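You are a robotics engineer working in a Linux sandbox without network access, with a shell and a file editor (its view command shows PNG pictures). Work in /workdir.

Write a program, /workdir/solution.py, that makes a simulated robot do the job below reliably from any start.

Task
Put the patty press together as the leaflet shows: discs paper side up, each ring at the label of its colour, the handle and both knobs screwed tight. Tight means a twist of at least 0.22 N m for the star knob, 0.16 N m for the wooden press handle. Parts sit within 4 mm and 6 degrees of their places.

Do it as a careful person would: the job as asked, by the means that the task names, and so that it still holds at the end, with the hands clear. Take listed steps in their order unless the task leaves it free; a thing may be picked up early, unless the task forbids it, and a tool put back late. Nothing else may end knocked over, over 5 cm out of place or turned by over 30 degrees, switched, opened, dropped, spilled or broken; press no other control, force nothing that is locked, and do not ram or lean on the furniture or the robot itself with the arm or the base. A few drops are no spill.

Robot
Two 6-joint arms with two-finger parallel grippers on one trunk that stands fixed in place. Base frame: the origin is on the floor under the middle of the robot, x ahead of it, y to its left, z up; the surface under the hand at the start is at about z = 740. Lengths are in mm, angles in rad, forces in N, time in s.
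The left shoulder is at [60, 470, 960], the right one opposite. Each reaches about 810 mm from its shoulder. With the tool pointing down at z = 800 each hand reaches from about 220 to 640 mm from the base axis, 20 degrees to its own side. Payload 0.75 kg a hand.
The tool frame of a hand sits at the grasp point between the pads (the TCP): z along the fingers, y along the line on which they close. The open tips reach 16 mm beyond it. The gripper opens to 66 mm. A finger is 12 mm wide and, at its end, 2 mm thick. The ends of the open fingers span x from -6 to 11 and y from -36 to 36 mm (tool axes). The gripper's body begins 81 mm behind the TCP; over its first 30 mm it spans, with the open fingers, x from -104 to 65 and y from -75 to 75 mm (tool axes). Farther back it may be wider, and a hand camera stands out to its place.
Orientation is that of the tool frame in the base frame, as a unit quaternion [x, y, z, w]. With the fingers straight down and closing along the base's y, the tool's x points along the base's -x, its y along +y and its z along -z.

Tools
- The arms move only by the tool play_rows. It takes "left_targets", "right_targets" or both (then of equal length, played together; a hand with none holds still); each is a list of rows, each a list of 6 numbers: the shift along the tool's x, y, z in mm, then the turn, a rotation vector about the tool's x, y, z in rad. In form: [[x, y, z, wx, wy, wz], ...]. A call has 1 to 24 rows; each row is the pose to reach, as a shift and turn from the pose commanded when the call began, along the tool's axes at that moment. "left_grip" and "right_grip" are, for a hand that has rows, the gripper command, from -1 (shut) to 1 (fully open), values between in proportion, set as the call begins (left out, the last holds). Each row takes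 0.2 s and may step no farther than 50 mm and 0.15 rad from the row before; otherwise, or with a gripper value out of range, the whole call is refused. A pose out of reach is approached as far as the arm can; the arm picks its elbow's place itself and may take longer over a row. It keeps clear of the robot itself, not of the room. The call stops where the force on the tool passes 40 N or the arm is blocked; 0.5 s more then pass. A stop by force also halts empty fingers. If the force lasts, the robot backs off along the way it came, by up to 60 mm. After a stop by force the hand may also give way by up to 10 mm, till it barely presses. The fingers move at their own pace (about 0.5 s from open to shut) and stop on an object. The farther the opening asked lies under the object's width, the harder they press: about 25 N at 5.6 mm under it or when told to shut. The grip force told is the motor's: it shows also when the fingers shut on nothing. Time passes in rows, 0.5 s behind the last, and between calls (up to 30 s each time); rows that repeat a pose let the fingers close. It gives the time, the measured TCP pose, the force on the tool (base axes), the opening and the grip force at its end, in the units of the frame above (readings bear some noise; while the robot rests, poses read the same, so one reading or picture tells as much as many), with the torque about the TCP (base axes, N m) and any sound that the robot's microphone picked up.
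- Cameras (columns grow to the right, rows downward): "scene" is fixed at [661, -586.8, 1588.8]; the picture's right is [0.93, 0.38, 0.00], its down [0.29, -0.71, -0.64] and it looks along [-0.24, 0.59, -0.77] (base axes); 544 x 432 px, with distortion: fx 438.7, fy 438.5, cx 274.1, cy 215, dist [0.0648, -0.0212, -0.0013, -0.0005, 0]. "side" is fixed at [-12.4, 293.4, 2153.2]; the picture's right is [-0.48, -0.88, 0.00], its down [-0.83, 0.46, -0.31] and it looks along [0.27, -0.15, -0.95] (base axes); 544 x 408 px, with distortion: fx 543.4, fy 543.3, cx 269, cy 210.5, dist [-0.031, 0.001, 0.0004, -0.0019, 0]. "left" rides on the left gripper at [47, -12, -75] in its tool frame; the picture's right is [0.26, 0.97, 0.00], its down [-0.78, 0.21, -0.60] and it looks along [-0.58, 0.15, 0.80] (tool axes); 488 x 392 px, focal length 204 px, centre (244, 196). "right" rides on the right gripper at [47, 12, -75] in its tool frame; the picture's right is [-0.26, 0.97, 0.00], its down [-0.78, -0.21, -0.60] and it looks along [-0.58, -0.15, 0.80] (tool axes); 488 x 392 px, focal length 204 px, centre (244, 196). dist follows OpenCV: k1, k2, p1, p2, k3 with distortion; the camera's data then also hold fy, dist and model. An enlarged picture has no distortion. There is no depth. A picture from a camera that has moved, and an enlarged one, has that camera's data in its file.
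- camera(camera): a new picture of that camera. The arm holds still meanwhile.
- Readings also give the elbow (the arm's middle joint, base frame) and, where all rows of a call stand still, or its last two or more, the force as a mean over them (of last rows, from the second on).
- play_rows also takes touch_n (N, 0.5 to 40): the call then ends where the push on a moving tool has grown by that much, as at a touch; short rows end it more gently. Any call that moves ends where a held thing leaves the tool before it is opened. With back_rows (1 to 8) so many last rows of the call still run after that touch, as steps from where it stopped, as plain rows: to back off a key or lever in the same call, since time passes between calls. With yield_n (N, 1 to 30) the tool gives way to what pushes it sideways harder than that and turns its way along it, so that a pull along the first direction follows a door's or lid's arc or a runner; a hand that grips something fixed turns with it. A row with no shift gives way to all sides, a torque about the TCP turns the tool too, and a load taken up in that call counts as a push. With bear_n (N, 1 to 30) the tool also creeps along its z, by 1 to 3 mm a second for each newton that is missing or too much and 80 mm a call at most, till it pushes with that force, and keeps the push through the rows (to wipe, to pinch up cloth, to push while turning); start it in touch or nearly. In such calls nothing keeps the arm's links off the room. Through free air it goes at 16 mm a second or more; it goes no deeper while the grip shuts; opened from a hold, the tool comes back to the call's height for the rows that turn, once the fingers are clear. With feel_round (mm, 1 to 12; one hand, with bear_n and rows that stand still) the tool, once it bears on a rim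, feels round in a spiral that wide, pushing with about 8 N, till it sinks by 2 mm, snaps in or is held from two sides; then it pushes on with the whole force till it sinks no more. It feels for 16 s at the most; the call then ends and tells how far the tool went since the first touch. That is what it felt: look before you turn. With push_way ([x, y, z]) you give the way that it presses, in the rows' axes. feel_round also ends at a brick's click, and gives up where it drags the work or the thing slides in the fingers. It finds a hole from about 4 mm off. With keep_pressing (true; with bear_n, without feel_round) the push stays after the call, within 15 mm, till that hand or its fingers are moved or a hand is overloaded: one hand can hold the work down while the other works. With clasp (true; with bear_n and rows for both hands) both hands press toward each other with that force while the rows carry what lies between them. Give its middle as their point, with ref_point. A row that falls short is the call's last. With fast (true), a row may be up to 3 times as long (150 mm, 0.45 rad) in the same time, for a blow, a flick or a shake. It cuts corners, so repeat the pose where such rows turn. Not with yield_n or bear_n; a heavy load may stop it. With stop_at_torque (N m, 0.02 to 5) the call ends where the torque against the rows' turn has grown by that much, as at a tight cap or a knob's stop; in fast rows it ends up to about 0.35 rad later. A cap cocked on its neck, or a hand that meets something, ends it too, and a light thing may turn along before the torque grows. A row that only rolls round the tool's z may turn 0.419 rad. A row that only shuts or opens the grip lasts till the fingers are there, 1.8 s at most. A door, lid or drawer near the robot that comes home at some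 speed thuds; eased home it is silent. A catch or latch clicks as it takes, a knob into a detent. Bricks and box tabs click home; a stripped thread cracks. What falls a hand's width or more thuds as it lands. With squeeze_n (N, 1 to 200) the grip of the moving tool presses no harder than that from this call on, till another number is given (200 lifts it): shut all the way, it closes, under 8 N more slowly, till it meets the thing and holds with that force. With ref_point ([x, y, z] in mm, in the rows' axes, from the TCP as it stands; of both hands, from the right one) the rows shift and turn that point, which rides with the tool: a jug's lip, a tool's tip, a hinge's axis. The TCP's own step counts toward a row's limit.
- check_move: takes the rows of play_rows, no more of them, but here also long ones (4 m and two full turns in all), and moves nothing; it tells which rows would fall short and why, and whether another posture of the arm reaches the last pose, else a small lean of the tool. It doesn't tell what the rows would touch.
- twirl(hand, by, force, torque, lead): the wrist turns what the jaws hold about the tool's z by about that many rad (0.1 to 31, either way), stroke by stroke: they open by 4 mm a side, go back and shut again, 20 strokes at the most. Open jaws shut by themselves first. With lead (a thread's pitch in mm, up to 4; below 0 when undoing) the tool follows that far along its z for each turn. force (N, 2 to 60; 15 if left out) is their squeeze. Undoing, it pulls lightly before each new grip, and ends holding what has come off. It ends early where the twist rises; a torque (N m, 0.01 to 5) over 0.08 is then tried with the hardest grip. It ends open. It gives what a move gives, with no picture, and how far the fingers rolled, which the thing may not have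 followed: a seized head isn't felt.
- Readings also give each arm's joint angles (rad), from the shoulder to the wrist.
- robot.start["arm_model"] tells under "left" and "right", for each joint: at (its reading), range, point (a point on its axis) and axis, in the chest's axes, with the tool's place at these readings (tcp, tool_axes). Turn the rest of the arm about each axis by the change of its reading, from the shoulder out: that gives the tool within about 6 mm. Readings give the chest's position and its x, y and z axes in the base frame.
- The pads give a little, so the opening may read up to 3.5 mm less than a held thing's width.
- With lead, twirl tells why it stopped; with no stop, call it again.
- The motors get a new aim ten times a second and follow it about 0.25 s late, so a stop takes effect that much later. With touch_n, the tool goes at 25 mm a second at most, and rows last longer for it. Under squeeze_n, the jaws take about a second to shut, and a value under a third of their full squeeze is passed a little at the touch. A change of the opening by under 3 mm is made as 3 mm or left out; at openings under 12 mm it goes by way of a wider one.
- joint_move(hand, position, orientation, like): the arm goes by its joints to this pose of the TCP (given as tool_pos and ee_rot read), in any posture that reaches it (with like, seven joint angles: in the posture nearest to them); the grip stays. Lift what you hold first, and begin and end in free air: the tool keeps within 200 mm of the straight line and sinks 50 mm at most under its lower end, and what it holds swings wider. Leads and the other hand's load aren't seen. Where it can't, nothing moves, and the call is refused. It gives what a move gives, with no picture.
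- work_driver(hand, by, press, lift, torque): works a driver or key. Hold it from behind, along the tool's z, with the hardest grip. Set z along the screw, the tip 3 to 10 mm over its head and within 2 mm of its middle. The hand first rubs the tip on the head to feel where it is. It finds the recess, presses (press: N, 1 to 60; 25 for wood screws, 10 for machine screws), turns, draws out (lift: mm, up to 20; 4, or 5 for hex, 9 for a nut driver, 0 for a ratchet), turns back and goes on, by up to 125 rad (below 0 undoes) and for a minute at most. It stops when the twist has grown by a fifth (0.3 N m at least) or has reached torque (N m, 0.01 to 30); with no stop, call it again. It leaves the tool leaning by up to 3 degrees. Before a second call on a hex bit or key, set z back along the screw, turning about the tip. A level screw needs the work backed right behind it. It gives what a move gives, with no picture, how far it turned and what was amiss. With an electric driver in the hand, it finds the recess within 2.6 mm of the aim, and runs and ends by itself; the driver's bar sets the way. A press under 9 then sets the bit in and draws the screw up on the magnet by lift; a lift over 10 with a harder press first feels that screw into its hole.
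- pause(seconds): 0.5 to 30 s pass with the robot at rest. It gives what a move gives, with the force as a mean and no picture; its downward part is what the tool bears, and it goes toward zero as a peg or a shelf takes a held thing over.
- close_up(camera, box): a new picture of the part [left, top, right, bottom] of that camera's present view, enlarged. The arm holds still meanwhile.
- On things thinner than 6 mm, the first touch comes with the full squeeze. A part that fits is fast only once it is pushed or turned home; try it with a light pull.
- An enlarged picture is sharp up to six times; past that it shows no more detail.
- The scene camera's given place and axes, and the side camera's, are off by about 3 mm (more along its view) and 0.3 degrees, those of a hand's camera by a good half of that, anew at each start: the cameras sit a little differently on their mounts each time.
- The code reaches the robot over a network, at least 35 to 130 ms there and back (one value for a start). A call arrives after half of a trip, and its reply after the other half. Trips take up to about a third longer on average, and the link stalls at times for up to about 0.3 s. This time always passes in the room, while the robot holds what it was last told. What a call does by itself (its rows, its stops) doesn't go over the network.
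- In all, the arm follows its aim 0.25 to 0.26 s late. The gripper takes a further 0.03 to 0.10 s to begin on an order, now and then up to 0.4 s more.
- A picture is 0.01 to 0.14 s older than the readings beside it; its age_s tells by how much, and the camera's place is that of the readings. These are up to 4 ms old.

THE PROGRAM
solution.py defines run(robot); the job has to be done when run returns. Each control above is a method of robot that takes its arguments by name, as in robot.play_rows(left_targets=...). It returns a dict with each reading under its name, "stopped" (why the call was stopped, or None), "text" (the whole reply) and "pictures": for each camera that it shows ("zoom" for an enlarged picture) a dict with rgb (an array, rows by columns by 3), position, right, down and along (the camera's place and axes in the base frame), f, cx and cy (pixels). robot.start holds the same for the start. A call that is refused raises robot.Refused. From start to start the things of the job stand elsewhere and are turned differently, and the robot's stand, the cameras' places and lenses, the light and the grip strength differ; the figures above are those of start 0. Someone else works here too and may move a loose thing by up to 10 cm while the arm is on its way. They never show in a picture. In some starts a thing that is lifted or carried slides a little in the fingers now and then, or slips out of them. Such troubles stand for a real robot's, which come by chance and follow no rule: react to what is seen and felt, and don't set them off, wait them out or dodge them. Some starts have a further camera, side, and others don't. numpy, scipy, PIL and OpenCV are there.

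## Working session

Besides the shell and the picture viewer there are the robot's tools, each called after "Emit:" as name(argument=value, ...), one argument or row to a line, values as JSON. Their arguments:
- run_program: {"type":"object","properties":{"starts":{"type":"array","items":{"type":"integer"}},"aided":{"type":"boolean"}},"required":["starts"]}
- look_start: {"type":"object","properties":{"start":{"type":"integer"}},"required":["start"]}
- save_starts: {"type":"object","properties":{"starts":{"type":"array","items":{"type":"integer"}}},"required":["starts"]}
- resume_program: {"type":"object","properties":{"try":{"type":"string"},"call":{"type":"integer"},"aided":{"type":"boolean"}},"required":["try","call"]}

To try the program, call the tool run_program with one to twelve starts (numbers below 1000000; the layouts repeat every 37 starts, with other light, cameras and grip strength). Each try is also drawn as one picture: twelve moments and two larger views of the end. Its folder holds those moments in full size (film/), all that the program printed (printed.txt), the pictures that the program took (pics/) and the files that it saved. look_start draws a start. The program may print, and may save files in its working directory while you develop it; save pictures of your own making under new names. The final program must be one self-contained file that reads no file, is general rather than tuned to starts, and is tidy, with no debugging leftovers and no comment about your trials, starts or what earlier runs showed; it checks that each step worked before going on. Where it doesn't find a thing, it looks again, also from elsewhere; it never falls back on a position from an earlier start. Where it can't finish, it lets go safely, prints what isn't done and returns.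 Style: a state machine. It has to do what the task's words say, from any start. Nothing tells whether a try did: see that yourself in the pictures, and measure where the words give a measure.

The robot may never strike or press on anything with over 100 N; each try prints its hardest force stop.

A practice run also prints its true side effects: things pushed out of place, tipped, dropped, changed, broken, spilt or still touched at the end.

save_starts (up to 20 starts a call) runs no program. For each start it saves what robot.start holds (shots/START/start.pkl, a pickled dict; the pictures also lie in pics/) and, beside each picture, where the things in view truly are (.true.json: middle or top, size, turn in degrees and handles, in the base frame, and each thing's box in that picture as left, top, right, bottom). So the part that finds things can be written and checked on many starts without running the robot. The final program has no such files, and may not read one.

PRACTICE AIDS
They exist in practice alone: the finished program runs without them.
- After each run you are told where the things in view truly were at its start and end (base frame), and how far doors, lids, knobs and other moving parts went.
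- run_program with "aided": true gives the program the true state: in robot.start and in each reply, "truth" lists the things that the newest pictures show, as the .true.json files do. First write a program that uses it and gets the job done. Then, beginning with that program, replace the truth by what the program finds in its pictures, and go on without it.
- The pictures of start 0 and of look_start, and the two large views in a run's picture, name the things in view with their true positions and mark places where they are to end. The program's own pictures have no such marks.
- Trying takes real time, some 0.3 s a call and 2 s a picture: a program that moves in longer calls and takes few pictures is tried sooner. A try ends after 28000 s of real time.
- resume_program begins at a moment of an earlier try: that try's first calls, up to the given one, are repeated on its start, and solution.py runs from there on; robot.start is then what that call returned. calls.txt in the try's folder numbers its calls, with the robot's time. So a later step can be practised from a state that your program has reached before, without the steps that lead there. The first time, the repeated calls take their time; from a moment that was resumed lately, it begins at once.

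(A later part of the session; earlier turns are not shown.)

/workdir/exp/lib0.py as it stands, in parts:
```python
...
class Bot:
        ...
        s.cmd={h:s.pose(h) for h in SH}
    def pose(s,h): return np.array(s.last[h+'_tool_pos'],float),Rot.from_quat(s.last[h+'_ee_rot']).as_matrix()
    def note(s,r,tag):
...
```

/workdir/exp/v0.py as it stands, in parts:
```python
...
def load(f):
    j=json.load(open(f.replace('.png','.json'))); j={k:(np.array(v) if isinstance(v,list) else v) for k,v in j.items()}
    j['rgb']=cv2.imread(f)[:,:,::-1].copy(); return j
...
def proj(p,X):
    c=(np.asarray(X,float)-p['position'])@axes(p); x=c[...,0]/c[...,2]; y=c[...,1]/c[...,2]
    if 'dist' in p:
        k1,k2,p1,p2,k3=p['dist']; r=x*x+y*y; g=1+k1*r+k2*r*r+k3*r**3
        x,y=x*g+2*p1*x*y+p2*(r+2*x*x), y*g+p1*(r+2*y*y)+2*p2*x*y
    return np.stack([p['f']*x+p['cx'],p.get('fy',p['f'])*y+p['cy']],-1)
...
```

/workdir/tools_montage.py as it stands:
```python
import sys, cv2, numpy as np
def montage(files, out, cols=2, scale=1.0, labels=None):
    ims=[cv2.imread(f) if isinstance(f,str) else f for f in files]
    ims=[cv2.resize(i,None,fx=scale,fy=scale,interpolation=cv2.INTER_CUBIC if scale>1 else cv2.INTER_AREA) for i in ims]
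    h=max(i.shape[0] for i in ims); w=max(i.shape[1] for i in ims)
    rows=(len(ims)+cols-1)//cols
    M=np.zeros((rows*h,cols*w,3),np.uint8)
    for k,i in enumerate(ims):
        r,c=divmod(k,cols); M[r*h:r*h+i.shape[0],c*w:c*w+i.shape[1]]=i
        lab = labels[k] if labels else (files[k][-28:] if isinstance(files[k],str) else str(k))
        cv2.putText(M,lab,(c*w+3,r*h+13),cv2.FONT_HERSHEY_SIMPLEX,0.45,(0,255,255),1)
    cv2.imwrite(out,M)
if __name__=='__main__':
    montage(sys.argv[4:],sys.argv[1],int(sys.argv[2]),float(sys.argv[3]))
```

View /workdir/tmp/m.png

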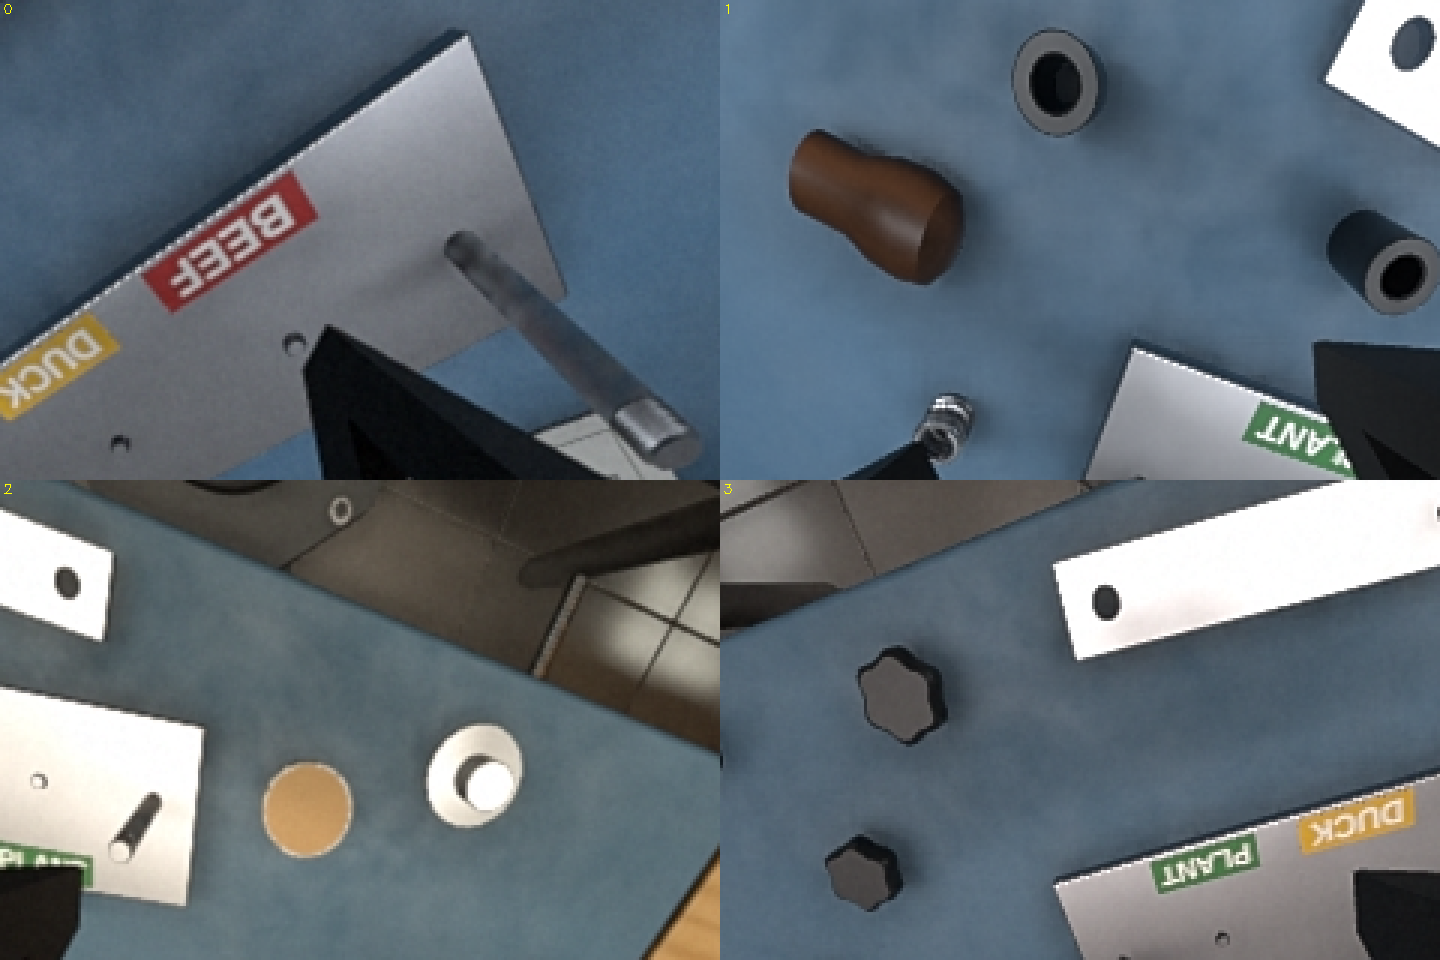

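```bash
mkdir -p /workdir/src; cd /workdir/src; cat > a_geom.py <<'EOF'
import math

import cv2
import numpy as np
from scipy.optimize import linear_sum_assignment
from scipy.spatial.transform import Rotation

# ---------------------------------------------------------------------------
# Poses: 4 x 4 matrices, in mm
# ---------------------------------------------------------------------------

EX, EY, UP = np.eye(3)
DEG = math.pi / 180
norm = np.linalg.norm


def unit(v):
    return v / np.maximum(norm(v, axis=-1, keepdims=True), 1e-12)


def rot(vector):
    return cv2.Rodrigues(np.asarray(vector, float))[0]


def rotvec(R):
    return Rotation.from_matrix(R).as_rotvec()


def pose(position=(0, 0, 0), R=None):
    T = np.eye(4)
    T[:3, 3] = position
    if R is not None:
        T[:3, :3] = R
    return T


def inv(T):
    return pose(-T[:3, :3].T @ T[:3, 3], T[:3, :3].T)


def apply(T, points):
    return np.asarray(points, float) @ T[:3, :3].T + T[:3, 3]


def shifted(T, shift):
    return pose(T[:3, 3] + shift, T[:3, :3])


def turned(T, vector, pivot):
    R = rot(vector)
    return pose(pivot + R @ (T[:3, 3] - pivot), R @ T[:3, :3])


def between(A, B, share):
    turn = rotvec(B[:3, :3] @ A[:3, :3].T)
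    return pose(A[:3, 3] + share * (B[:3, 3] - A[:3, 3]), rot(share * turn) @ A[:3, :3])


def apart(A, B):
    """Distance and angle between two poses."""
    return norm(B[:3, 3] - A[:3, 3]), norm(rotvec(B[:3, :3] @ A[:3, :3].T))


def swing(a, b):
    """The smallest turn that takes direction a to direction b."""
    axis = np.cross(a, b)
    return unit(axis) * math.atan2(norm(axis), a @ b)


def wrap(angle):
    return (angle + math.pi) % (2 * math.pi) - math.pi


def heading(v):
    return math.atan2(v[1], v[0])


def level(angle):
    return np.array([math.cos(angle), math.sin(angle), 0.0])


def upright(position, yaw=0.0):
    return pose(position, rot(yaw * UP))


def pointing(yaw, lean=0.0):
    """Tool axes with the camera looking toward yaw and the fingers leaning out that way."""
    return rot(yaw * UP) @ rot(-lean * EY) @ np.diag([-1.0, 1.0, -1.0])

EOF
cat > b_shapes.py <<'EOF'

# ---------------------------------------------------------------------------
# Shapes: solids that hide things, and edges that pictures show
# ---------------------------------------------------------------------------

class Shape:
    def __init__(self):
        self.tubes, self.boxes, self.flanks, self.rows = [], [], [], []

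    def edge(self, points, tangents, across, tint=None, weight=1.0):
        """Edge points; tint is the change of colour that is expected along `across`."""
        points = np.asarray(points, float)
        parts = [points, tangents, across, (0, 0, 0) if tint is None else tint]
        self.rows.append(np.hstack([np.broadcast_to(p, points.shape) for p in parts]
                                   + [np.full((len(points), 1), weight)]))
        return self

    def line(self, a, b, across, spacing=3.0, **how):
        a, b = np.array(a, float), np.array(b, float)
        count = max(2, int(norm(b - a) / spacing))
        share = (np.arange(count)[:, None] + 1) / (count + 1)
        return self.edge(a + share * (b - a), unit(b - a), across, **how)

    def rectangle(self, x0, x1, y0, y1, z, **how):
        self.line((x0, y0, z), (x1, y0, z), -EY, **how).line((x0, y1, z), (x1, y1, z), EY, **how)
        return self.line((x0, y0, z), (x0, y1, z), -EX, **how).line((x1, y0, z), (x1, y1, z), EX, **how)

    def circle(self, radius, z, x=0.0, count=72, **how):
        angle = np.arange(count) * 2 * math.pi / count
        out = np.stack([np.cos(angle), np.sin(angle), 0 * angle], 1)
        return self.edge(radius * out + (x, 0, z), np.cross(UP, out), out, **how)

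    def flank(self, r0, z0, r1, z1, x=0.0, spacing=2.0, tint=(0, 0, 0), weight=1.0):
        """The outline of a cone or cylinder, which depends on where it is seen from."""
        count = max(1, int(math.hypot(z1 - z0, r1 - r0) / spacing))
        for share in (np.arange(count) + 0.5) / count:
            self.flanks.append((x, r0 + share * (r1 - r0), z0 + share * (z1 - z0),
                                (r1 - r0) / (z1 - z0), *tint, weight))
        return self

    def tube(self, inner, outer, z0, z1, x=0.0):
        self.tubes.append((x, inner, outer, z0, z1))
        return self

    def box(self, low, high):
        self.boxes.append((np.array(low, float), np.array(high, float)))
        return self

    def edges(self, eye):
        """Rows of point, tangent, across, tint and weight, as seen from eye."""
        rows = list(self.rows)
        if self.flanks:
            flanks = np.array(self.flanks)
            x, radius, z, slope = flanks.T[:4]
            middle = np.stack([x, 0 * x, z], 1)
            sight = eye - middle
            cosine = (radius + slope * sight[:, 2]) / np.maximum(norm(sight[:, :2], axis=1), 1e-6)
            for sign in (1, -1):
                angle = np.arctan2(sight[:, 1], sight[:, 0]) + sign * np.arccos(np.clip(cosine, -1, 1))
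                out = np.stack([np.cos(angle), np.sin(angle), 0 * angle], 1)
                rows.append(np.hstack([middle + radius[:, None] * out, unit(slope[:, None] * out + UP),
                                       out, flanks[:, 4:]])[np.abs(cosine) < 0.95])
        return np.vstack(rows)

    def hides(self, points, eye, margin=-0.3):
        """Which points lie behind the shape, grown by margin (all in its own frame)."""
        ray = eye - points
        ray = np.where(np.abs(ray) < 1e-9, 1e-9, ray)
        hidden = np.zeros(len(points), bool)
        for low, high in self.boxes:
            a, b = (low - margin - points) / ray, (high + margin - points) / ray
            hidden |= np.minimum(np.maximum(a, b).min(1), 1) > np.maximum(np.minimum(a, b).max(1), 0)
        square = (ray[:, :2] ** 2).sum(1)
        for x, inner, outer, z0, z1 in self.tubes:
            off = points[:, :2] - (x, 0)
            nearest = -(off * ray[:, :2]).sum(1) / square
            miss = (off ** 2).sum(1) - nearest ** 2 * square
            half = np.sqrt(np.maximum((outer + margin) ** 2 - miss, 0) / square)
            bore = np.sqrt(np.maximum(max(inner - margin, 0) ** 2 * (inner > 0) - miss, 0) / square)
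            a, b = (z0 - margin - points[:, 2]) / ray[:, 2], (z1 + margin - points[:, 2]) / ray[:, 2]
            enter = np.maximum(np.maximum(np.minimum(a, b), nearest - half), 0)
            leave = np.minimum(np.minimum(np.maximum(a, b), nearest + half), 1)
            hidden |= (leave > enter) & ((enter < nearest - bore) | (leave > nearest + bore))
        return hidden

    def distance(self, points):
        """How far points (in its own frame) are from the shape, its bores taken as filled."""
        best = np.full(points.shape[:-1], np.inf)
        for low, high in self.boxes:
            out = np.maximum(low - points, points - high)
            best = np.minimum(best, norm(np.maximum(out, 0), axis=-1) + np.minimum(out.max(-1), 0))
        for x, _, outer, z0, z1 in self.tubes:
            side = np.hypot(points[..., 0] - x, points[..., 1]) - outer
            end = np.maximum(z0 - points[..., 2], points[..., 2] - z1)
            best = np.minimum(best, np.hypot(np.maximum(side, 0), np.maximum(end, 0))
                              + np.minimum(np.maximum(side, end), 0))
        return best

EOF
cat > c_fit.py <<'EOF'

# ---------------------------------------------------------------------------
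# Fitting a shape to pictures
# ---------------------------------------------------------------------------

class Picture:
    """A picture without distortion; `place` is its camera's pose in the frame that fits are made in."""

    def __init__(self, data, place=None):
        self.f, self.middle = float(data["f"]), np.array([data["cx"], data["cy"]], float) - 0.5
        self.rgb = np.ascontiguousarray(data["rgb"])
        u, _, v = np.linalg.svd(np.stack([data["right"], data["down"], data["along"]], 1))
        self.told = pose(data["position"], u @ v)
        self.place = self.told if place is None else place
        if data.get("dist") is not None:
            matrix = np.array([[self.f, 0, self.middle[0]], [0, data["fy"], self.middle[1]], [0, 0, 1]])
            even = matrix.copy()
            even[1, 1] = self.f
            self.rgb = cv2.undistort(self.rgb, matrix, np.array(data["dist"], float), None, even)
        self.size = np.array(self.rgb.shape[1::-1])
        self.smooth = cv2.GaussianBlur(self.rgb.astype(np.float32), (0, 0), 0.7)
        self.covered = np.zeros(self.rgb.shape[:2], np.uint8)

    def project(self, points):
        local = apply(inv(self.place), points)
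        return self.middle + self.f * local[..., :2] / np.maximum(local[..., 2:], 1e-3)

    def rays(self, pixels):
        flat = (np.asarray(pixels, float) - self.middle) / self.f
        return np.concatenate([flat, np.ones_like(flat[..., :1])], -1) @ self.place[:3, :3].T

    def shows(self, pixels, border=3):
        inside = ((pixels >= border) & (pixels <= self.size - 1 - border)).all(-1)
        spot = np.clip(np.round(pixels), 0, self.size - 1).astype(int)
        return inside & (self.covered[spot[..., 1], spot[..., 0]] == 0)

    def sample(self, pixels, image=None):
        pixels = np.clip(pixels, -1e4, 1e4).astype(np.float32)
        return cv2.remap(self.smooth if image is None else image, pixels[..., 0], pixels[..., 1],
                         cv2.INTER_LINEAR, borderMode=cv2.BORDER_REPLICATE)


class Outline:
    """The edge points of a shape that one picture can show, with their directions in the picture."""

    def __init__(self, picture, shape, T, others=()):
        eye = picture.place[:3, 3]
        own_eye = apply(inv(T), eye)
        rows = shape.edges(own_eye)
        points = apply(T, rows[:, :3])
        keep = picture.shows(picture.project(points)) & ((points - eye) @ picture.place[:3, 2] > 15)
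        keep &= ~shape.hides(rows[:, :3], own_eye)
        for other, place, margin in others:
            back = inv(place)
            keep &= ~other.hides(apply(back, points), apply(back, eye), margin)
        rows, points = rows[keep], points[keep]
        self.picture, self.local, self.tint, self.weight = picture, rows[:, :3], rows[:, 9:12], rows[:, 12]
        self.pixels = picture.project(points)
        self.along = unit(picture.project(points + 0.1 * rows[:, 3:6] @ T[:3, :3].T) - self.pixels)
        normal = self.along[:, ::-1] * (1, -1)
        outward = picture.project(points + 0.1 * rows[:, 6:9] @ T[:3, :3].T) - self.pixels
        self.normal = normal * np.where((normal * outward).sum(1) < 0, -1, 1)[:, None]

    def contrast(self, change):
        """How well changes of colour per pixel, a row for each point, suit its edge."""
        size = norm(change, axis=-1)
        tinted = np.abs(self.tint).sum(1) > 0
        wanted = np.einsum("nsc,nc->ns", change, self.tint)
        return size, np.where(tinted[:, None], np.clip(3 * wanted, 0, size), size)

    def candidates(self, reach, most=4):
        """Offsets along the normals at which the picture has edges, and the edges' worth."""
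        steps = np.arange(-reach - 1.5, reach + 1.6, 0.5)
        spots = self.pixels[:, None] + steps[:, None] * self.normal[:, None]
        profile = sum(self.picture.sample(spots + k * self.along[:, None]) for k in (-1.5, -0.5, 0.5, 1.5)) / 4
        size, suits = self.contrast(profile[:, 2:] - profile[:, :-2])
        before, here, after = size[:, :-2], size[:, 1:-1], size[:, 2:]
        peak = (here >= before) & (here > after) & self.picture.shows(spots[:, 2:-2], 1)
        worth = np.where(peak, np.maximum(suits[:, 1:-1] - 1.5, 0), 0)
        worth = worth / (worth + 6) * (0.25 + 0.75 * here / np.maximum(here, cv2.dilate(here, np.ones((1, 13))) + 1e-6))
        offset = steps[2:-2] + 0.25 * (before - after) / np.minimum(before - 2 * here + after, -1e-6)
        best = np.argsort(-worth * np.exp(-(steps[2:-2] / (1.5 * reach)) ** 2), axis=1)[:, :most]
        return np.take_along_axis(offset, best, 1), np.take_along_axis(worth, best, 1)

    def slopes(self, T, pivot):
        """Change of each point's offset per shift and turn (about pivot) of the shape."""
        points = apply(T, self.local)
        axes = self.picture.place[:3, :3]
        local = (points - self.picture.place[:3, 3]) @ axes
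        depth = local[:, 2:]
        grad = np.hstack([self.normal, -(self.normal * local[:, :2]).sum(1, keepdims=True) / depth])
        grad = (self.picture.f * grad / depth) @ axes.T
        return np.hstack([grad, np.cross(points - pivot, grad)])


class Fit:
    """A pose, the share of the edge points that support it, and their count."""

    def __init__(self, T, support=0.0, count=0, spread=None, pivot=None):
        self.T, self.support, self.count, self.spread, self.pivot = T, support, count, spread, pivot

    def doubt(self, point):
        """How far the fit may be off at a point, in mm."""
        if self.spread is None:
            return np.inf
        lever = np.hstack([np.eye(3), np.cross(point - self.pivot, np.eye(3))])
        return math.sqrt(np.trace(lever @ self.spread @ lever.T))


def refine(pictures, shape, start, sigma, pivot=None, others=(), reach=6.0, prior=None):
    """Moves the shape from start till its edges lie on the pictures' edges.

    sigma holds how far the shift (mm) and the turn about pivot (rad) may differ from the prior pose.
    """
    prior = start if prior is None else prior
    pivot = prior[:3, 3] if pivot is None else pivot
    anchor = apply(inv(prior), pivot)
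    stiffness = np.diag(1 / np.asarray(sigma, float) ** 2)
    T, fit = start, Fit(start)
    widest = min(p.f for p in pictures)
    for wide in [w for w in (reach, reach / 2, reach / 4) if w > 2.5] + [2.5, 2.0]:
        outlines = [o for o in (Outline(p, shape, T, others) for p in pictures) if len(o.local)]
        if sum(len(o.local) for o in outlines) < 8:
            return Fit(T)
        scales = [(o.picture.f / widest if wide > 2.5 else 1.0) for o in outlines]
        found = [o.candidates(round(2 * wide * s) / 2) for o, s in zip(outlines, scales)]
        for blur in (0.6, 0.45, 0.35, 0.3):
            here = apply(T, anchor)
            normal = stiffness.copy()
            pull = -stiffness @ np.r_[here - pivot, rotvec(T[:3, :3] @ prior[:3, :3].T)]
            support = total = 0.0
            for outline, scale, (offset, worth) in zip(outlines, scales, found):
                moved = ((outline.picture.project(apply(T, outline.local)) - outline.pixels) * outline.normal).sum(1)
                miss = offset - moved[:, None]
                width = blur * wide * scale
                belief = worth * np.exp(-0.5 * (miss / width) ** 2)
                share = belief / (belief.sum(1, keepdims=True) + 0.15) * outline.weight[:, None]
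                slopes = outline.slopes(T, here)
                noise = 4 * width ** 2
                normal += (slopes * share.sum(1)[:, None]).T @ slopes / noise
                pull += slopes.T @ (share * miss).sum(1) / noise
                support += ((belief.max(1) > 0.08) * outline.weight).sum()
                total += outline.weight.sum()
            step = np.linalg.solve(normal, pull)
            T = shifted(turned(T, step[3:], here), step[:3])
        fit = Fit(T, support / total, support, np.linalg.inv(normal), here)
    return fit


def sweep(picture, shape, starts, reach, others=(), most=3):
    """Slides each start's outline over the picture and returns the best placed poses."""
    change = [cv2.Sobel(picture.smooth, cv2.CV_32F, *d, scale=0.125) for d in ((1, 0), (0, 1))]
    stride = max(1.5, reach / 14)
    change = [cv2.GaussianBlur(c, (0, 0), stride / 2) * (0.5 + stride / 2) for c in change]
    steps = np.arange(-reach, reach + 0.1, stride)
    shifts = np.stack(np.meshgrid(steps, steps), -1).reshape(-1, 2)
    found = []
    for T in starts:
        outline = Outline(picture, shape, T, others)
        if len(outline.local) < 8:
            continue
        every = slice(None, None, len(outline.local) // 160 + 1)
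        outline.tint, weight, normal = outline.tint[every], outline.weight[every], outline.normal[every]
        spots = outline.pixels[every, None] + shifts
        across = sum(picture.sample(spots, c) * normal[:, None, k, None] for k, c in enumerate(change))
        suits = outline.contrast(across)[1]
        worth = np.where(picture.shows(spots, 1), suits / (suits + 8), 0.15)
        score = (weight @ worth / weight.sum()).reshape(len(steps), -1)
        score = (score * (score >= cv2.dilate(score, np.ones((5, 5))))).ravel()
        middle = outline.pixels.mean(0)
        for k in np.argsort(-score)[:most]:
            turn = swing(*unit(picture.rays([middle, middle + shifts[k]])))
            found.append((score[k], turned(T, turn, picture.place[:3, 3])))
    found.sort(key=lambda f: -f[0])
    return [T for _, T in found[:most]]

EOF
cd ..; cat > dev.py <<'EOF'
"""development helpers: loads the sources into one namespace"""
import glob, json, pickle, sys, os
for _f in sorted(glob.glob('/workdir/src/[a-y]_*.py')): exec(compile(open(_f).read(),_f,'exec'))
from tools_montage import montage
np.set_printoptions(precision=2, suppress=True, linewidth=200)
def loadpic(f):
    j=json.load(open(f.replace('.png','.json'))); j['rgb']=cv2.imread(f)[:,:,::-1].copy(); return j
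def draw(p,items,scale=2,gamma=0.8,crop=None):
    im=(255*(p.rgb/255.)**gamma).astype(np.uint8)[:,:,::-1].copy()
    im=cv2.resize(im,None,fx=scale,fy=scale,interpolation=cv2.INTER_CUBIC)
    cs,_=cv2.findContours(p.covered,cv2.RETR_LIST,cv2.CHAIN_APPROX_SIMPLE)
    cv2.polylines(im,[((c+.5)*scale).astype(np.int32) for c in cs],True,(255,0,255),1)
    allp=[]
    for it in items:
        o=Outline(p,it[0],it[1],it[2] if len(it)>2 else ())
        if not len(o.local): continue
        off,w=o.candidates(2.0); ok=(w*np.exp(-.5*(off/.6)**2)).max(1)>0.08
        for u,g in zip(o.pixels,ok): cv2.circle(im,tuple(((u+.5)*scale*16-8).astype(int)),14,(0,255,0) if g else (0,0,255),-1,cv2.LINE_AA,4)
        allp.append(o.pixels)
    if crop and allp:
        c=(np.vstack(allp).mean(0)*scale).astype(int); c=np.clip(c,crop//2,np.array(im.shape[1::-1])-crop//2)
        im=im[c[1]-crop//2:c[1]+crop//2,c[0]-crop//2:c[0]+crop//2].copy()
    return im
def tool_of(r,h): return pose(r[h+'_tool_pos'],Rotation.from_quat(r[h+'_ee_rot']).as_matrix())
EOF
cat > exp/t1.py <<'EOF'
from dev import *
TINT={'red':unit(np.array([2.,-1,-1])),'yellow':unit(np.array([1.,.4,-1.4])),'green':unit(np.array([-1.,1.4,-.4]))}
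BLUE=unit(np.array([-1.,0,1]))
def base(th=12,y0=-55,y1=39,px=137,pr=5,ph=102,sp=78,l0=-53,l1=-35,lw=28,pinr=4,pinh=5,hx=160):
    s=Shape().box((-hx,y0,-th),(hx,y1,0)).rectangle(-hx,hx,y0,y1,0,spacing=4)
    for x,c in zip((-sp,0,sp),TINT):
        s.rectangle(x-lw,x+lw,l0,l1,0,tint=-TINT[c],spacing=2.5)
        s.tube(0,pinr,0,pinh,x).circle(pinr-1,pinh,x,12,weight=.4).circle(pinr,0,x,16,weight=.4)
    for x in (-px,px):
        s.tube(0,pr,0,ph,x).flank(pr,3,pr,ph-12,x,spacing=3).circle(pr,0,x,16,weight=.5).circle(pr-1,ph,x,16,weight=.5)
    return s
if __name__=='__main__':
  S=base()
  L=pickle.load(open('runs/004_start0/log.pkl','rb'))
  W=upright((478,-7,752),-85*DEG)@pose((0,8,0))
  out=[]
  for tag,r,c in L:
    if 'left_tool_pos' in r: last=r
    if tag.startswith('pic'):
        h=tag[4:]; p=Picture(r['pictures'][h]); tool=tool_of(last,h)
        p.covered=cv2.dilate(cv2.morphologyEx((p.smooth.max(2)<38).astype(np.uint8),cv2.MORPH_OPEN,np.ones((7,7))),np.ones((5,5)))
        eye=p.place[:3,3]
        starts=[turned(W,a*DEG*p.place[:3,2],eye) for a in (-4,-2,0,2,4)]
        c=sweep(p,S,starts,24)
        fits=[refine([p],S,T,[10]*3+[.1]*3,pivot=tool[:3,3],prior=W,reach=10) for T in c]
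        f=max(fits,key=lambda f:f.support)
        true=W@inv(f.T)@tool
        E=inv(tool)@true
        print(h,np.array(last[h+'_joint angles']),'sup %.2f'%f.support,'world dp',true[:3,3]-tool[:3,3],'tool dp',E[:3,3],'tool dw',rotvec(E[:3,:3])/DEG,'doubt %.2f'%f.doubt(tool[:3,3]))
        out.append(draw(p,[(S,f.T)],1.2))
  montage(out[:9],'tmp/m.png',3)
EOF
PYTHONPATH=. python3 exp/t1.py
```

```text
Traceback (most recent call last):
  File "/workdir/exp/t1.py", line 1, in <module>
    from dev import *
  File "/workdir/dev.py", line 3, in <module>
    for _f in sorted(glob.glob('/workdir/src/[a-y]_*.py')): exec(compile(open(_f).read(),_f,'exec'))
                                                            ~~~~^^^^^^^^^^^^^^^^^^^^^^^^^^^^^^^^^^^^
  File "/workdir/src/a_geom.py", line 3, in <module>
    import cv2
ModuleNotFoundError: No module named 'cv2'
```

View /workdir/tmp/m.png

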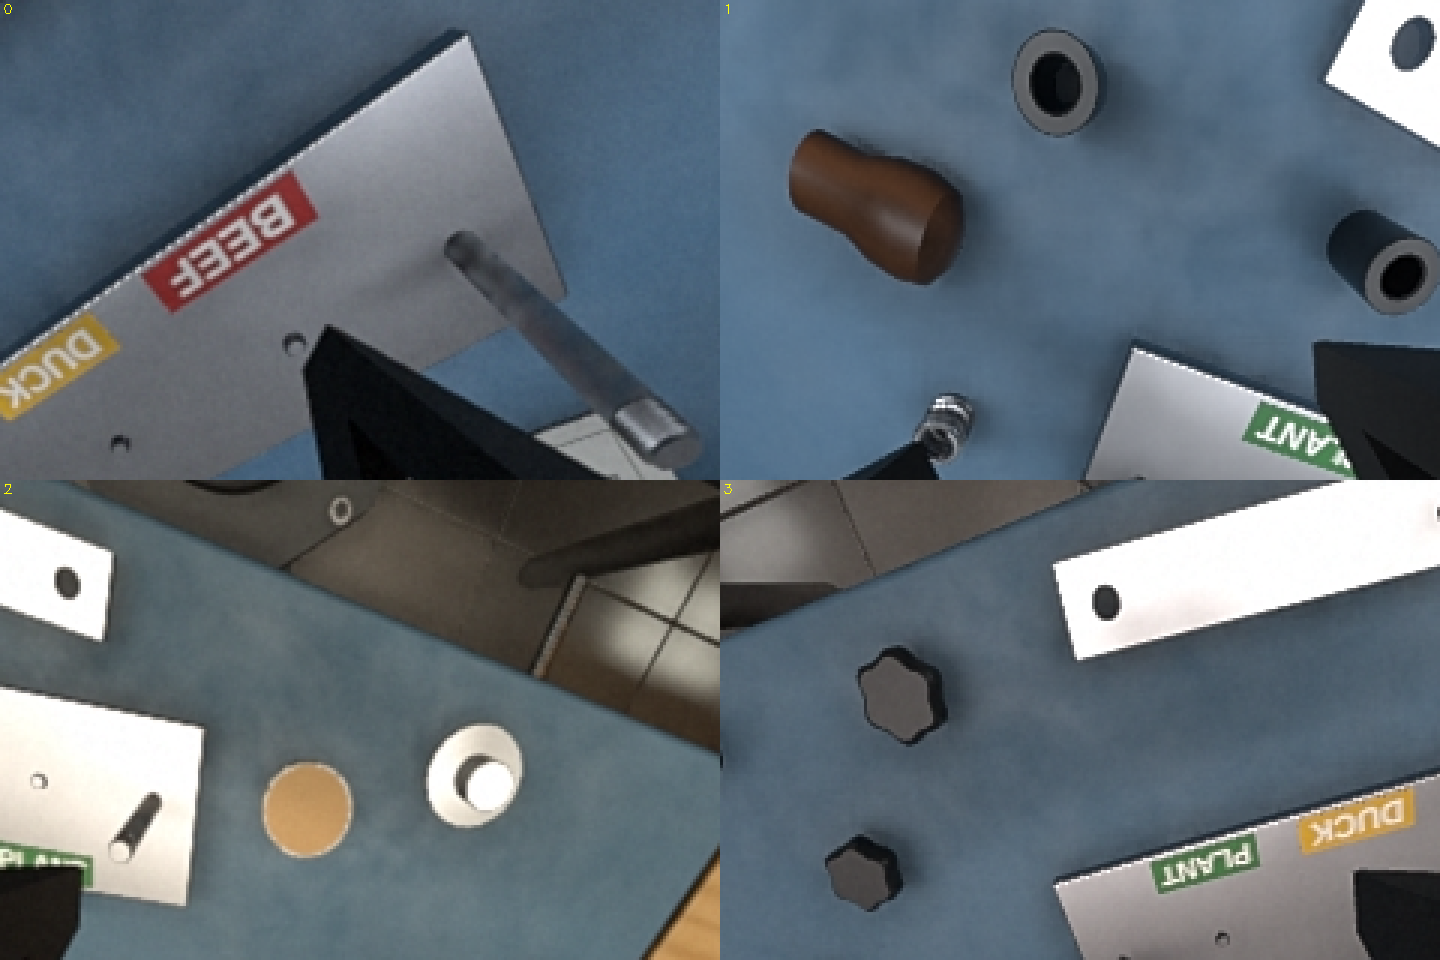

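```bash
cd /workdir; cat > py <<'EOF'
#!/bin/bash
PYTHONPATH=/workdir:/workdir/exp:$PYTHONPATH exec python3 "$@"
EOF
chmod +x py; time ./py exp/t1.py
```

```text
left [ 0.92  0.59  0.    1.34  0.    0.87 -0.  ] sup 0.97 world dp [-1.76  0.95  2.5 ] tool dp [ 0.87 -0.83 -2.96] tool dw [ 1.18 -0.85 -3.41] doubt 0.85
left [ 0.88  0.73  0.    1.12 -0.    1.29  0.  ] sup 0.97 world dp [-2.24 -1.    4.09] tool dp [ 0.65 -2.35 -4.1 ] tool dw [ 1.27 -0.3  -2.99] doubt 0.62
left [ 0.94  0.34  0.    1.67 -0.    0.97  0.  ] sup 0.87 world dp [-0.08  1.17  3.62] tool dp [ 0.42  0.63 -3.73] tool dw [ 1.65 -0.67 -3.16] doubt 1.69
left [0.73 0.52 0.   1.42 0.   1.19 0.  ] sup 0.98 world dp [-1.68 -1.11  4.04] tool dp [ 0.5  -1.96 -4.04] tool dw [ 1.02 -0.13 -2.99] doubt 1.05
left [ 0.9   0.65  0.    1.39  0.    0.59 -0.  ] sup 0.96 world dp [-2.08  0.59  0.95] tool dp [ 1.06 -1.27 -1.68] tool dw [ 0.69 -1.18 -3.49] doubt 0.73
left [ 0.93  0.76  0.    1.19 -0.    0.5   0.  ] sup 0.97 world dp [-2.36  1.16  1.48] tool dp [ 0.86 -1.2  -2.63] tool dw [ 0.55 -1.09 -3.53] doubt 1.08
left [ 0.99  0.53  0.    1.23 -0.01  1.23  0.  ] sup 0.96 world dp [-0.86 -0.02  6.05] tool dp [-0.48 -0.69 -6.06] tool dw [ 1.56 -0.21 -3.19] doubt 1.24
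right [ 0.93  0.56  0.    1.32 -0.    0.92  0.  ] sup 0.98 world dp [-1.29 -2.18 -2.22] tool dp [ 3.11 -0.28  1.26] tool dw [ 1.29  1.04 -1.13] doubt 0.86
right [ 0.88  0.71  0.    1.09  0.    1.34 -0.  ] sup 0.99 world dp [ 0.   -2.62  0.25] tool dp [ 2.02 -1.67 -0.26] tool dw [ 1.69  1.33 -0.48] doubt 0.73
right [ 0.94  0.35  0.    1.67  0.    0.97 -0.  ] sup 0.92 world dp [ 1.05 -3.8   0.24] tool dp [ 2.38 -3.1  -0.61] tool dw [ 0.91  1.34 -1.15] doubt 1.53
right [ 0.68  0.43  0.    1.51  0.01  1.2  -0.  ] sup 0.98 world dp [ 0.11 -2.3   2.21] tool dp [ 1.36 -1.85 -2.22] tool dw [ 1.76  1.65 -0.82] doubt 1.42
right [ 0.9   0.65  0.    1.39  0.    0.59 -0.01] sup 0.96 world dp [-3.09 -0.9  -4.19] tool dp [4.34 1.87 2.37] tool dw [ 0.89  0.67 -1.54] doubt 0.61
right [ 0.99  0.52  0.    1.23 -0.    1.24  0.  ] sup 0.99 world dp [ 1.17 -2.45  0.8 ] tool dp [ 1.27 -2.33 -0.98] tool dw [ 1.27  1.49 -0.57] doubt 1.25
real	0m2.980s
user	0m2.565s
sys	0m0.348s
```

View /workdir/tmp/m.png

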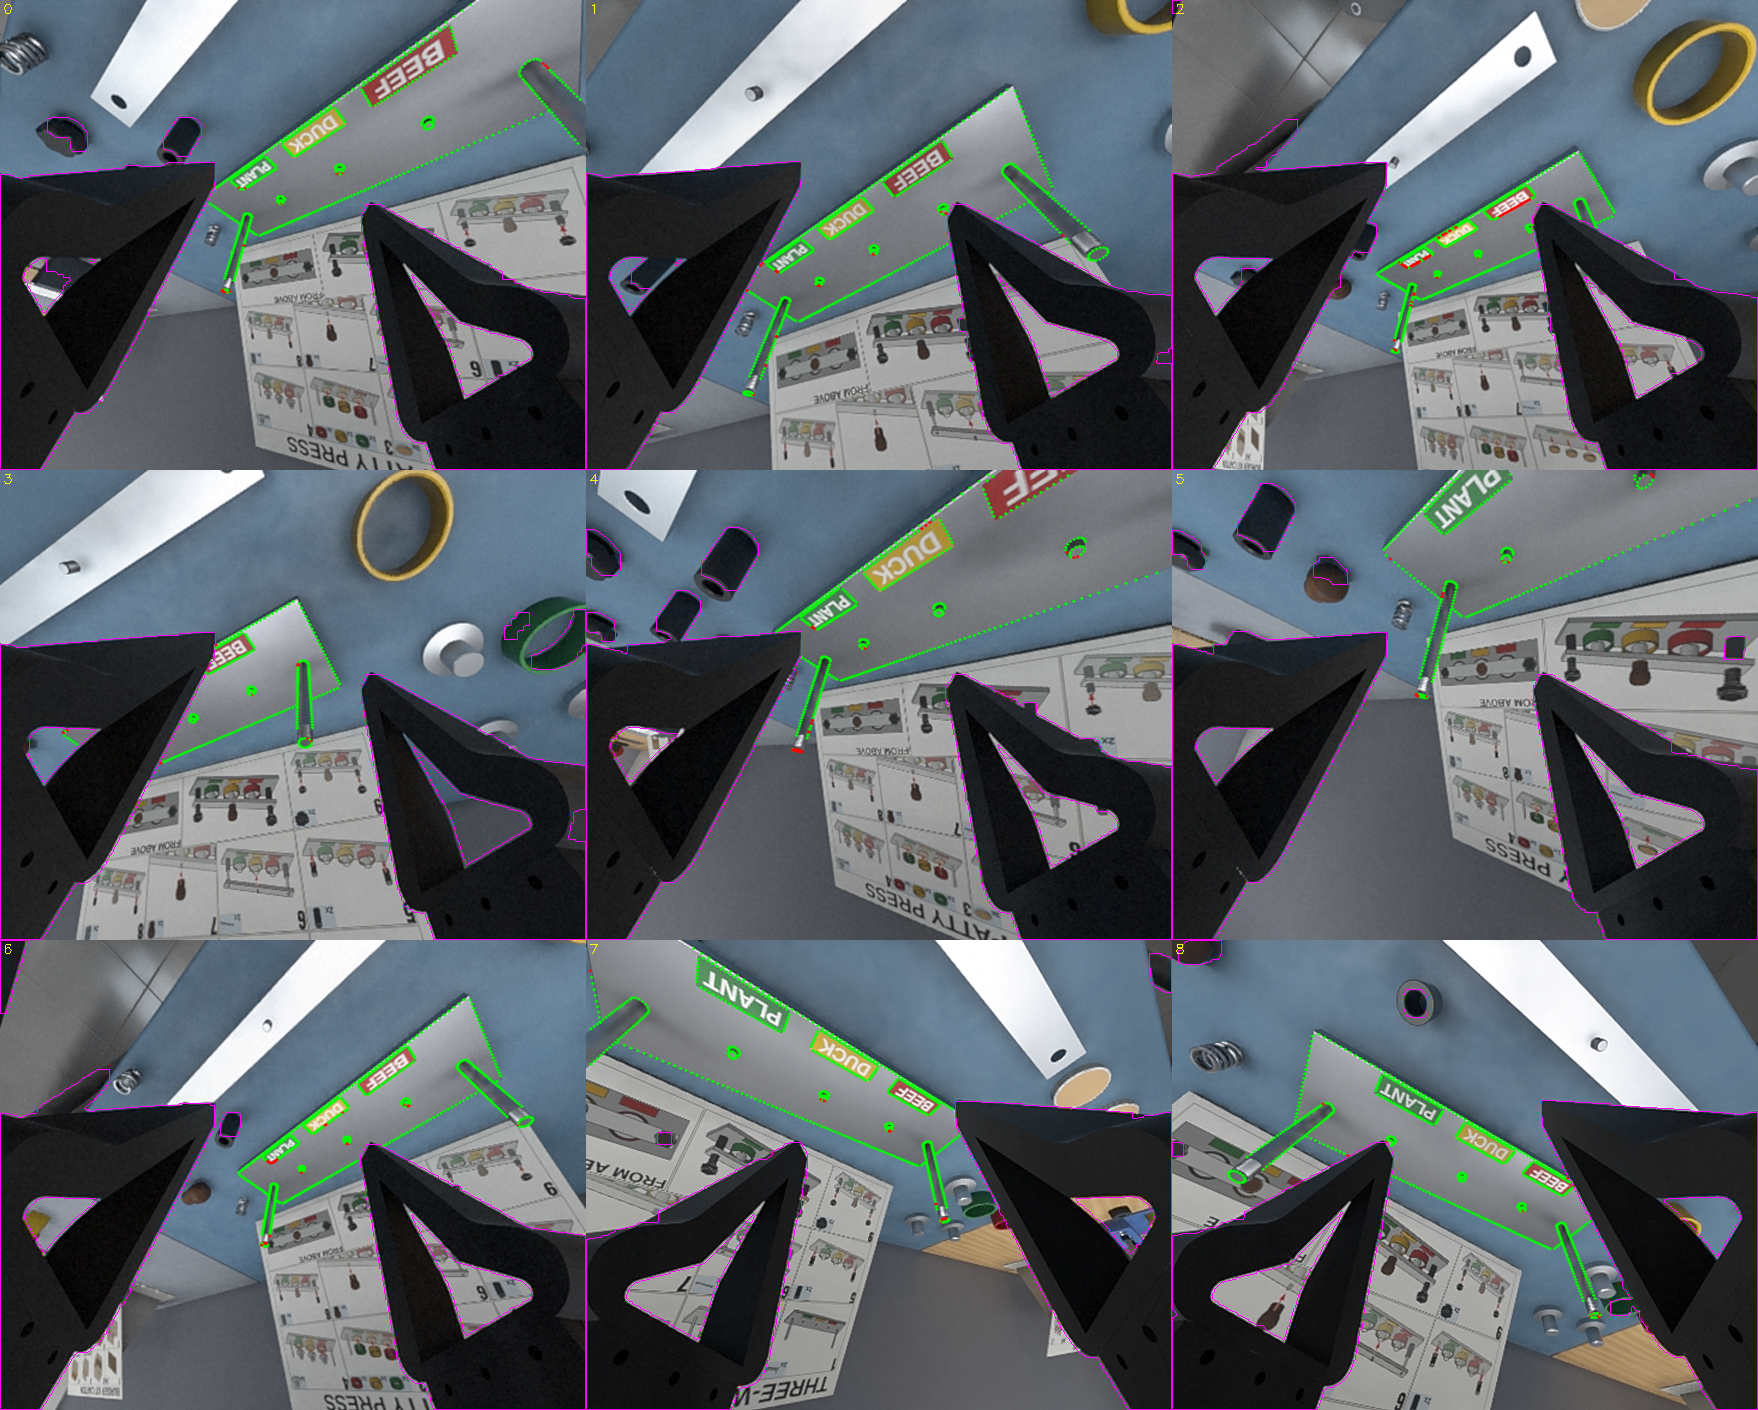

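```bash
cd /workdir; cat > src/e_kin.py <<'EOF'

# ---------------------------------------------------------------------------
# Arm kinematics
# ---------------------------------------------------------------------------

class Linkage:
    """A six-joint arm with a spherical wrist. Joint angles are those of a right arm."""

    def __init__(self, start, side):
        model = start["arm_model"][side]
        used = [0, 1, 3, 4, 5, 6]
        points = np.array(model["point"], float) + start["chest position"]
        self.signs = np.array([-1, 1, 1, -1, 1, -1] if side == "left" else [1] * 6)
        self.limits = np.sort(np.array(model["range"])[used] * self.signs[:, None], axis=1)
        self.shoulder, upper = points[1], points[3] - points[1]
        self.upper, self.fore = norm(upper), norm(points[5] - points[3])
        self.hand = norm(np.array(model["tcp"]) + start["chest position"] - points[5])
        self.crook = math.atan2(norm(upper[:2]), upper[2]) - model["at"][1]
        self.used = used

    def angles(self, reading):
        return np.array(reading)[self.used] * self.signs

    def forward(self, q):
        waist = rot(q[0] * UP)
        elbow = self.shoulder + self.upper * waist @ rot((q[1] + self.crook) * EY) @ UP
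        R = waist @ rot((q[1] + q[2]) * EY)
        wrist = elbow + self.fore * R[:, 2]
        R = R @ rot(q[3] * UP) @ rot(q[4] * EY) @ rot(q[5] * UP)
        return pose(wrist + self.hand * R[:, 2], R)

    def wrist(self, T):
        return T[:3, 3] - self.hand * T[:3, 2]

    def inverse(self, T):
        """Joint angles with the elbow up and the wrist bent down, or None if out of reach."""
        reach = self.wrist(T) - self.shoulder
        span = norm(reach)
        cosine = (span ** 2 - self.upper ** 2 - self.fore ** 2) / (2 * self.upper * self.fore)
        if abs(cosine) >= 1:
            return None
        bend = math.acos(cosine)
        lift = (math.atan2(norm(reach[:2]), reach[2]) - self.crook
                - math.atan2(self.fore * math.sin(bend), self.upper + self.fore * cosine))
        waist, elbow = heading(reach), bend + self.crook
        W = (rot(waist * UP) @ rot((lift + elbow) * EY)).T @ T[:3, :3]
        return np.array([waist, lift, elbow, math.atan2(W[1, 2], W[0, 2]),
                         math.acos(np.clip(W[2, 2], -1, 1)), math.atan2(W[2, 1], -W[2, 0])])

    def slack(self, T):
        """How far (rad) a pose is from the joints' ends and from postures that are hard to steer."""
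        q = self.inverse(T)
        if q is None:
            return -1.0
        return min((q - self.limits[:, 0]).min(), (self.limits[:, 1] - q).min(),
                   (q[2] - self.crook - 0.2) / 2, q[4] - 0.2, 1.9 - abs(q[3]))

EOF
cat > exp/t2.py <<'EOF'
from dev import *
st=pickle.load(open('shots/0/start.pkl','rb'))
K={h:Linkage(st,h) for h in ('left','right')}
for h in K: print(K[h].upper,K[h].fore,K[h].hand,K[h].crook, apart(K[h].forward(K[h].angles(st[h+'_joint angles'])),tool_of(st,h)))
L=pickle.load(open('runs/004_start0/log.pkl','rb'))
prev={}
for i,(tag,r,c) in enumerate(L):
    if tag!='go': continue
    for h in K:
        qc=K[h].inverse(pose(*c[h])); q=K[h].angles(r[h+'_joint angles']); qm=K[h].inverse(tool_of(r,h))
        if h in prev and norm(qc-prev[h])>1e-6 and (i>36 or i%3==0): print(i,h,'dq cmd',(qc-prev[h])*1000,'lag',((qc-qm)*1000).round(1),'ik-read',((qm-q)*1000).round())
        prev[h]=qc
EOF
./py exp/t2.py
```

```text
305.9016018264697 299.91787209167785 199.7222821820339 0.19604996492743726 (np.float64(0.38806845284173014), np.float64(0.0025731378026934374))
305.86405476943503 299.9260908957405 199.723458812429 0.19610643854970977 (np.float64(0.49363035402091227), np.float64(0.0017103450790929837))
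3 left dq cmd [ 2.3   3.41 -5.84 -0.    2.43  2.3 ] lag [ 4.6  6.  -2.   0.2  0.4  6.5] ik-read [-1. -1.  1. -0. -3. -3.]
6 left dq cmd [ 2.27  3.47 -5.97 -0.    2.5   2.27] lag [ 4.4  6.8 -6.8  0.2  4.5  6.4] ik-read [-1. -2.  2. -0. -2. -2.]
9 left dq cmd [-2.29 -3.43  5.88  0.   -2.46 -2.29] lag [-1.5 -4.2  8.9 -0.9 -2.9  0.8] ik-read [-2. -2.  2.  1. -2. -3.]
12 left dq cmd [-2.32 -3.37  5.76  0.   -2.39 -2.32] lag [ -3.  -15.2   5.4  -0.5  -3.6  -0.8] ik-read [-0. -1. -0.  1. -0. -1.]
15 left dq cmd [ 2.03 -3.83  6.52 -0.   -2.69  2.03] lag [  2.9 -19.9   7.    0.4  -2.3   4.8] ik-read [ 0. -1.  3. -0. -2. -2.]
18 left dq cmd [ 2.06 -3.77  6.39 -0.   -2.62  2.06] lag [  3.5 -20.7  10.2   0.3  -4.7   5.4] ik-read [-1. -2.  3. -0. -3. -3.]
21 left dq cmd [-2.04  3.81 -6.48  0.    2.67 -2.04] lag [-3.  -8.7 -6.3 -0.6  1.6 -0.8] ik-read [-1. -1.  0.  1. -1. -3.]
24 left dq cmd [-2.01  3.87 -6.61  0.    2.74 -2.01] lag [ -4.    1.5 -11.3  -0.2   5.3  -1.9] ik-read [-1.  1. -1.  0. -1. -1.]
27 left dq cmd [ 0.   -1.55 -2.58  0.    4.13  0.  ] lag [-3.1 -1.5 -8.9 -0.2  6.  -1. ] ik-read [-2. -1.  3.  0. -3. -1.]
30 left dq cmd [ 0.   -1.49 -2.67  0.    4.16  0.  ] lag [-3.2 -8.3 -3.6  0.5  1.2 -1.4] ik-read [ 0.  1. -1.  1.  0. -1.]
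33 left dq cmd [ 0.    1.53  2.61 -0.   -4.14  0.  ] lag [-3.5 -1.6  2.4  2.6 -6.2 -2.3] ik-read [ 1. -1.  1. -1. -1. -0.]
36 left dq cmd [ 0.    1.59  2.52 -0.   -4.11 -0.  ] lag [-3.3  3.3  9.   1.2 -5.2 -1.7] ik-read [ 0. -1.  2.  1. -0. -1.]
38 left dq cmd [ -66.01   59.91    8.94    0.13 -417.92   -0.06] lag [ -2.4   1.3  11.9   0.1 -19.1   0.3] ik-read [ 0. -0.  1.  0. -3. -3.]
40 left dq cmd [  45.31  142.21 -229.83   -0.13  436.69    0.09] lag [ 3.5  3.3  3.  -3.7 -3.5  3.1] ik-read [-1. -0. -1.  1. -1. -1.]
42 left dq cmd [ -62.   -405.57  565.17    0.07 -334.14   -0.1 ] lag [  2.7 -18.6  15.   -2.6 -12.4   0.9] ik-read [-1.  0.  1. -0. -2.  1.]
44 left dq cmd [ 213.79  201.78 -270.72   -0.07  243.47    0.07] lag [ 2.5  7.5 -8.   4.5  6.3  1.7] ik-read [ 1. -0.  2. -1. -2. -0.]
46 left dq cmd [-177.23  135.12  -34.87    0.26 -623.85   -0.17] lag [ -1.   10.2  -3.4   1.6 -17.4  -1.5] ik-read [-1. -1.  0.  1.  0. -1.]
48 left dq cmd [ -32.51  105.31 -198.72    0.1   -81.13   -0.06] lag [-5.6  8.7 -9.  -1.5 -9.1 -0.2] ik-read [-1.  0.  1. -0. -0. -0.]
50 left dq cmd [ -51.66 -267.28   47.02   -0.31  743.87    0.23] lag [ -0.  -25.    0.9  -5.9   3.5   1.3] ik-read [-0.  1.  1.  1. -2.  0.]
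52 left dq cmd [ 371.57 -691.45  753.38   -0.05  112.6  -616.48] lag [-1.5 -4.5  1.1  5.5  9.6 -6.8] ik-read [ 1.  1.  0. -1. -2. -3.]
53 right dq cmd [  34.4   376.6    17.77    1.36 -757.8  -885.22] lag [ -2.8   4.2  -3.2   1.6 -11.1  -3.6] ik-read [-0. -2.  4.  0. -4.  1.]
55 right dq cmd [ -45.3   145.38 -231.74    0.02  435.43   -0.02] lag [-0.2 -2.1  5.9 -3.7 -2.1  2.1] ik-read [ 1. -0.  1.  1.  0.  1.]
57 right dq cmd [  61.96 -384.41  595.09   -0.01 -385.22    0.03] lag [  3.5 -26.2  21.   -1.5 -16.1   2.9] ik-read [-0.  0.  1.  1. -1. -1.]
59 right dq cmd [-262.36  114.99 -195.69    0.01  255.23   -0.09] lag [  0.8   6.7 -16.5  -5.5   7.3  -0.8] ik-read [ 0.  0. -0.  0. -0.  3.]
61 right dq cmd [ 225.84  221.94 -109.76   -0.03 -635.78    0.09] lag [ 3.3  7.9 -9.3 -4.5 -9.5  7.7] ik-read [-0.  0.  4.  1. -4. -1.]
63 right dq cmd [  84.19 -162.08 -151.61    0.02  662.75    0.01] lag [ -0.2 -23.1  -2.7   2.9  -4.6  -3.4] ik-read [ 0. -1.  1.  0. -1.  1.]
```

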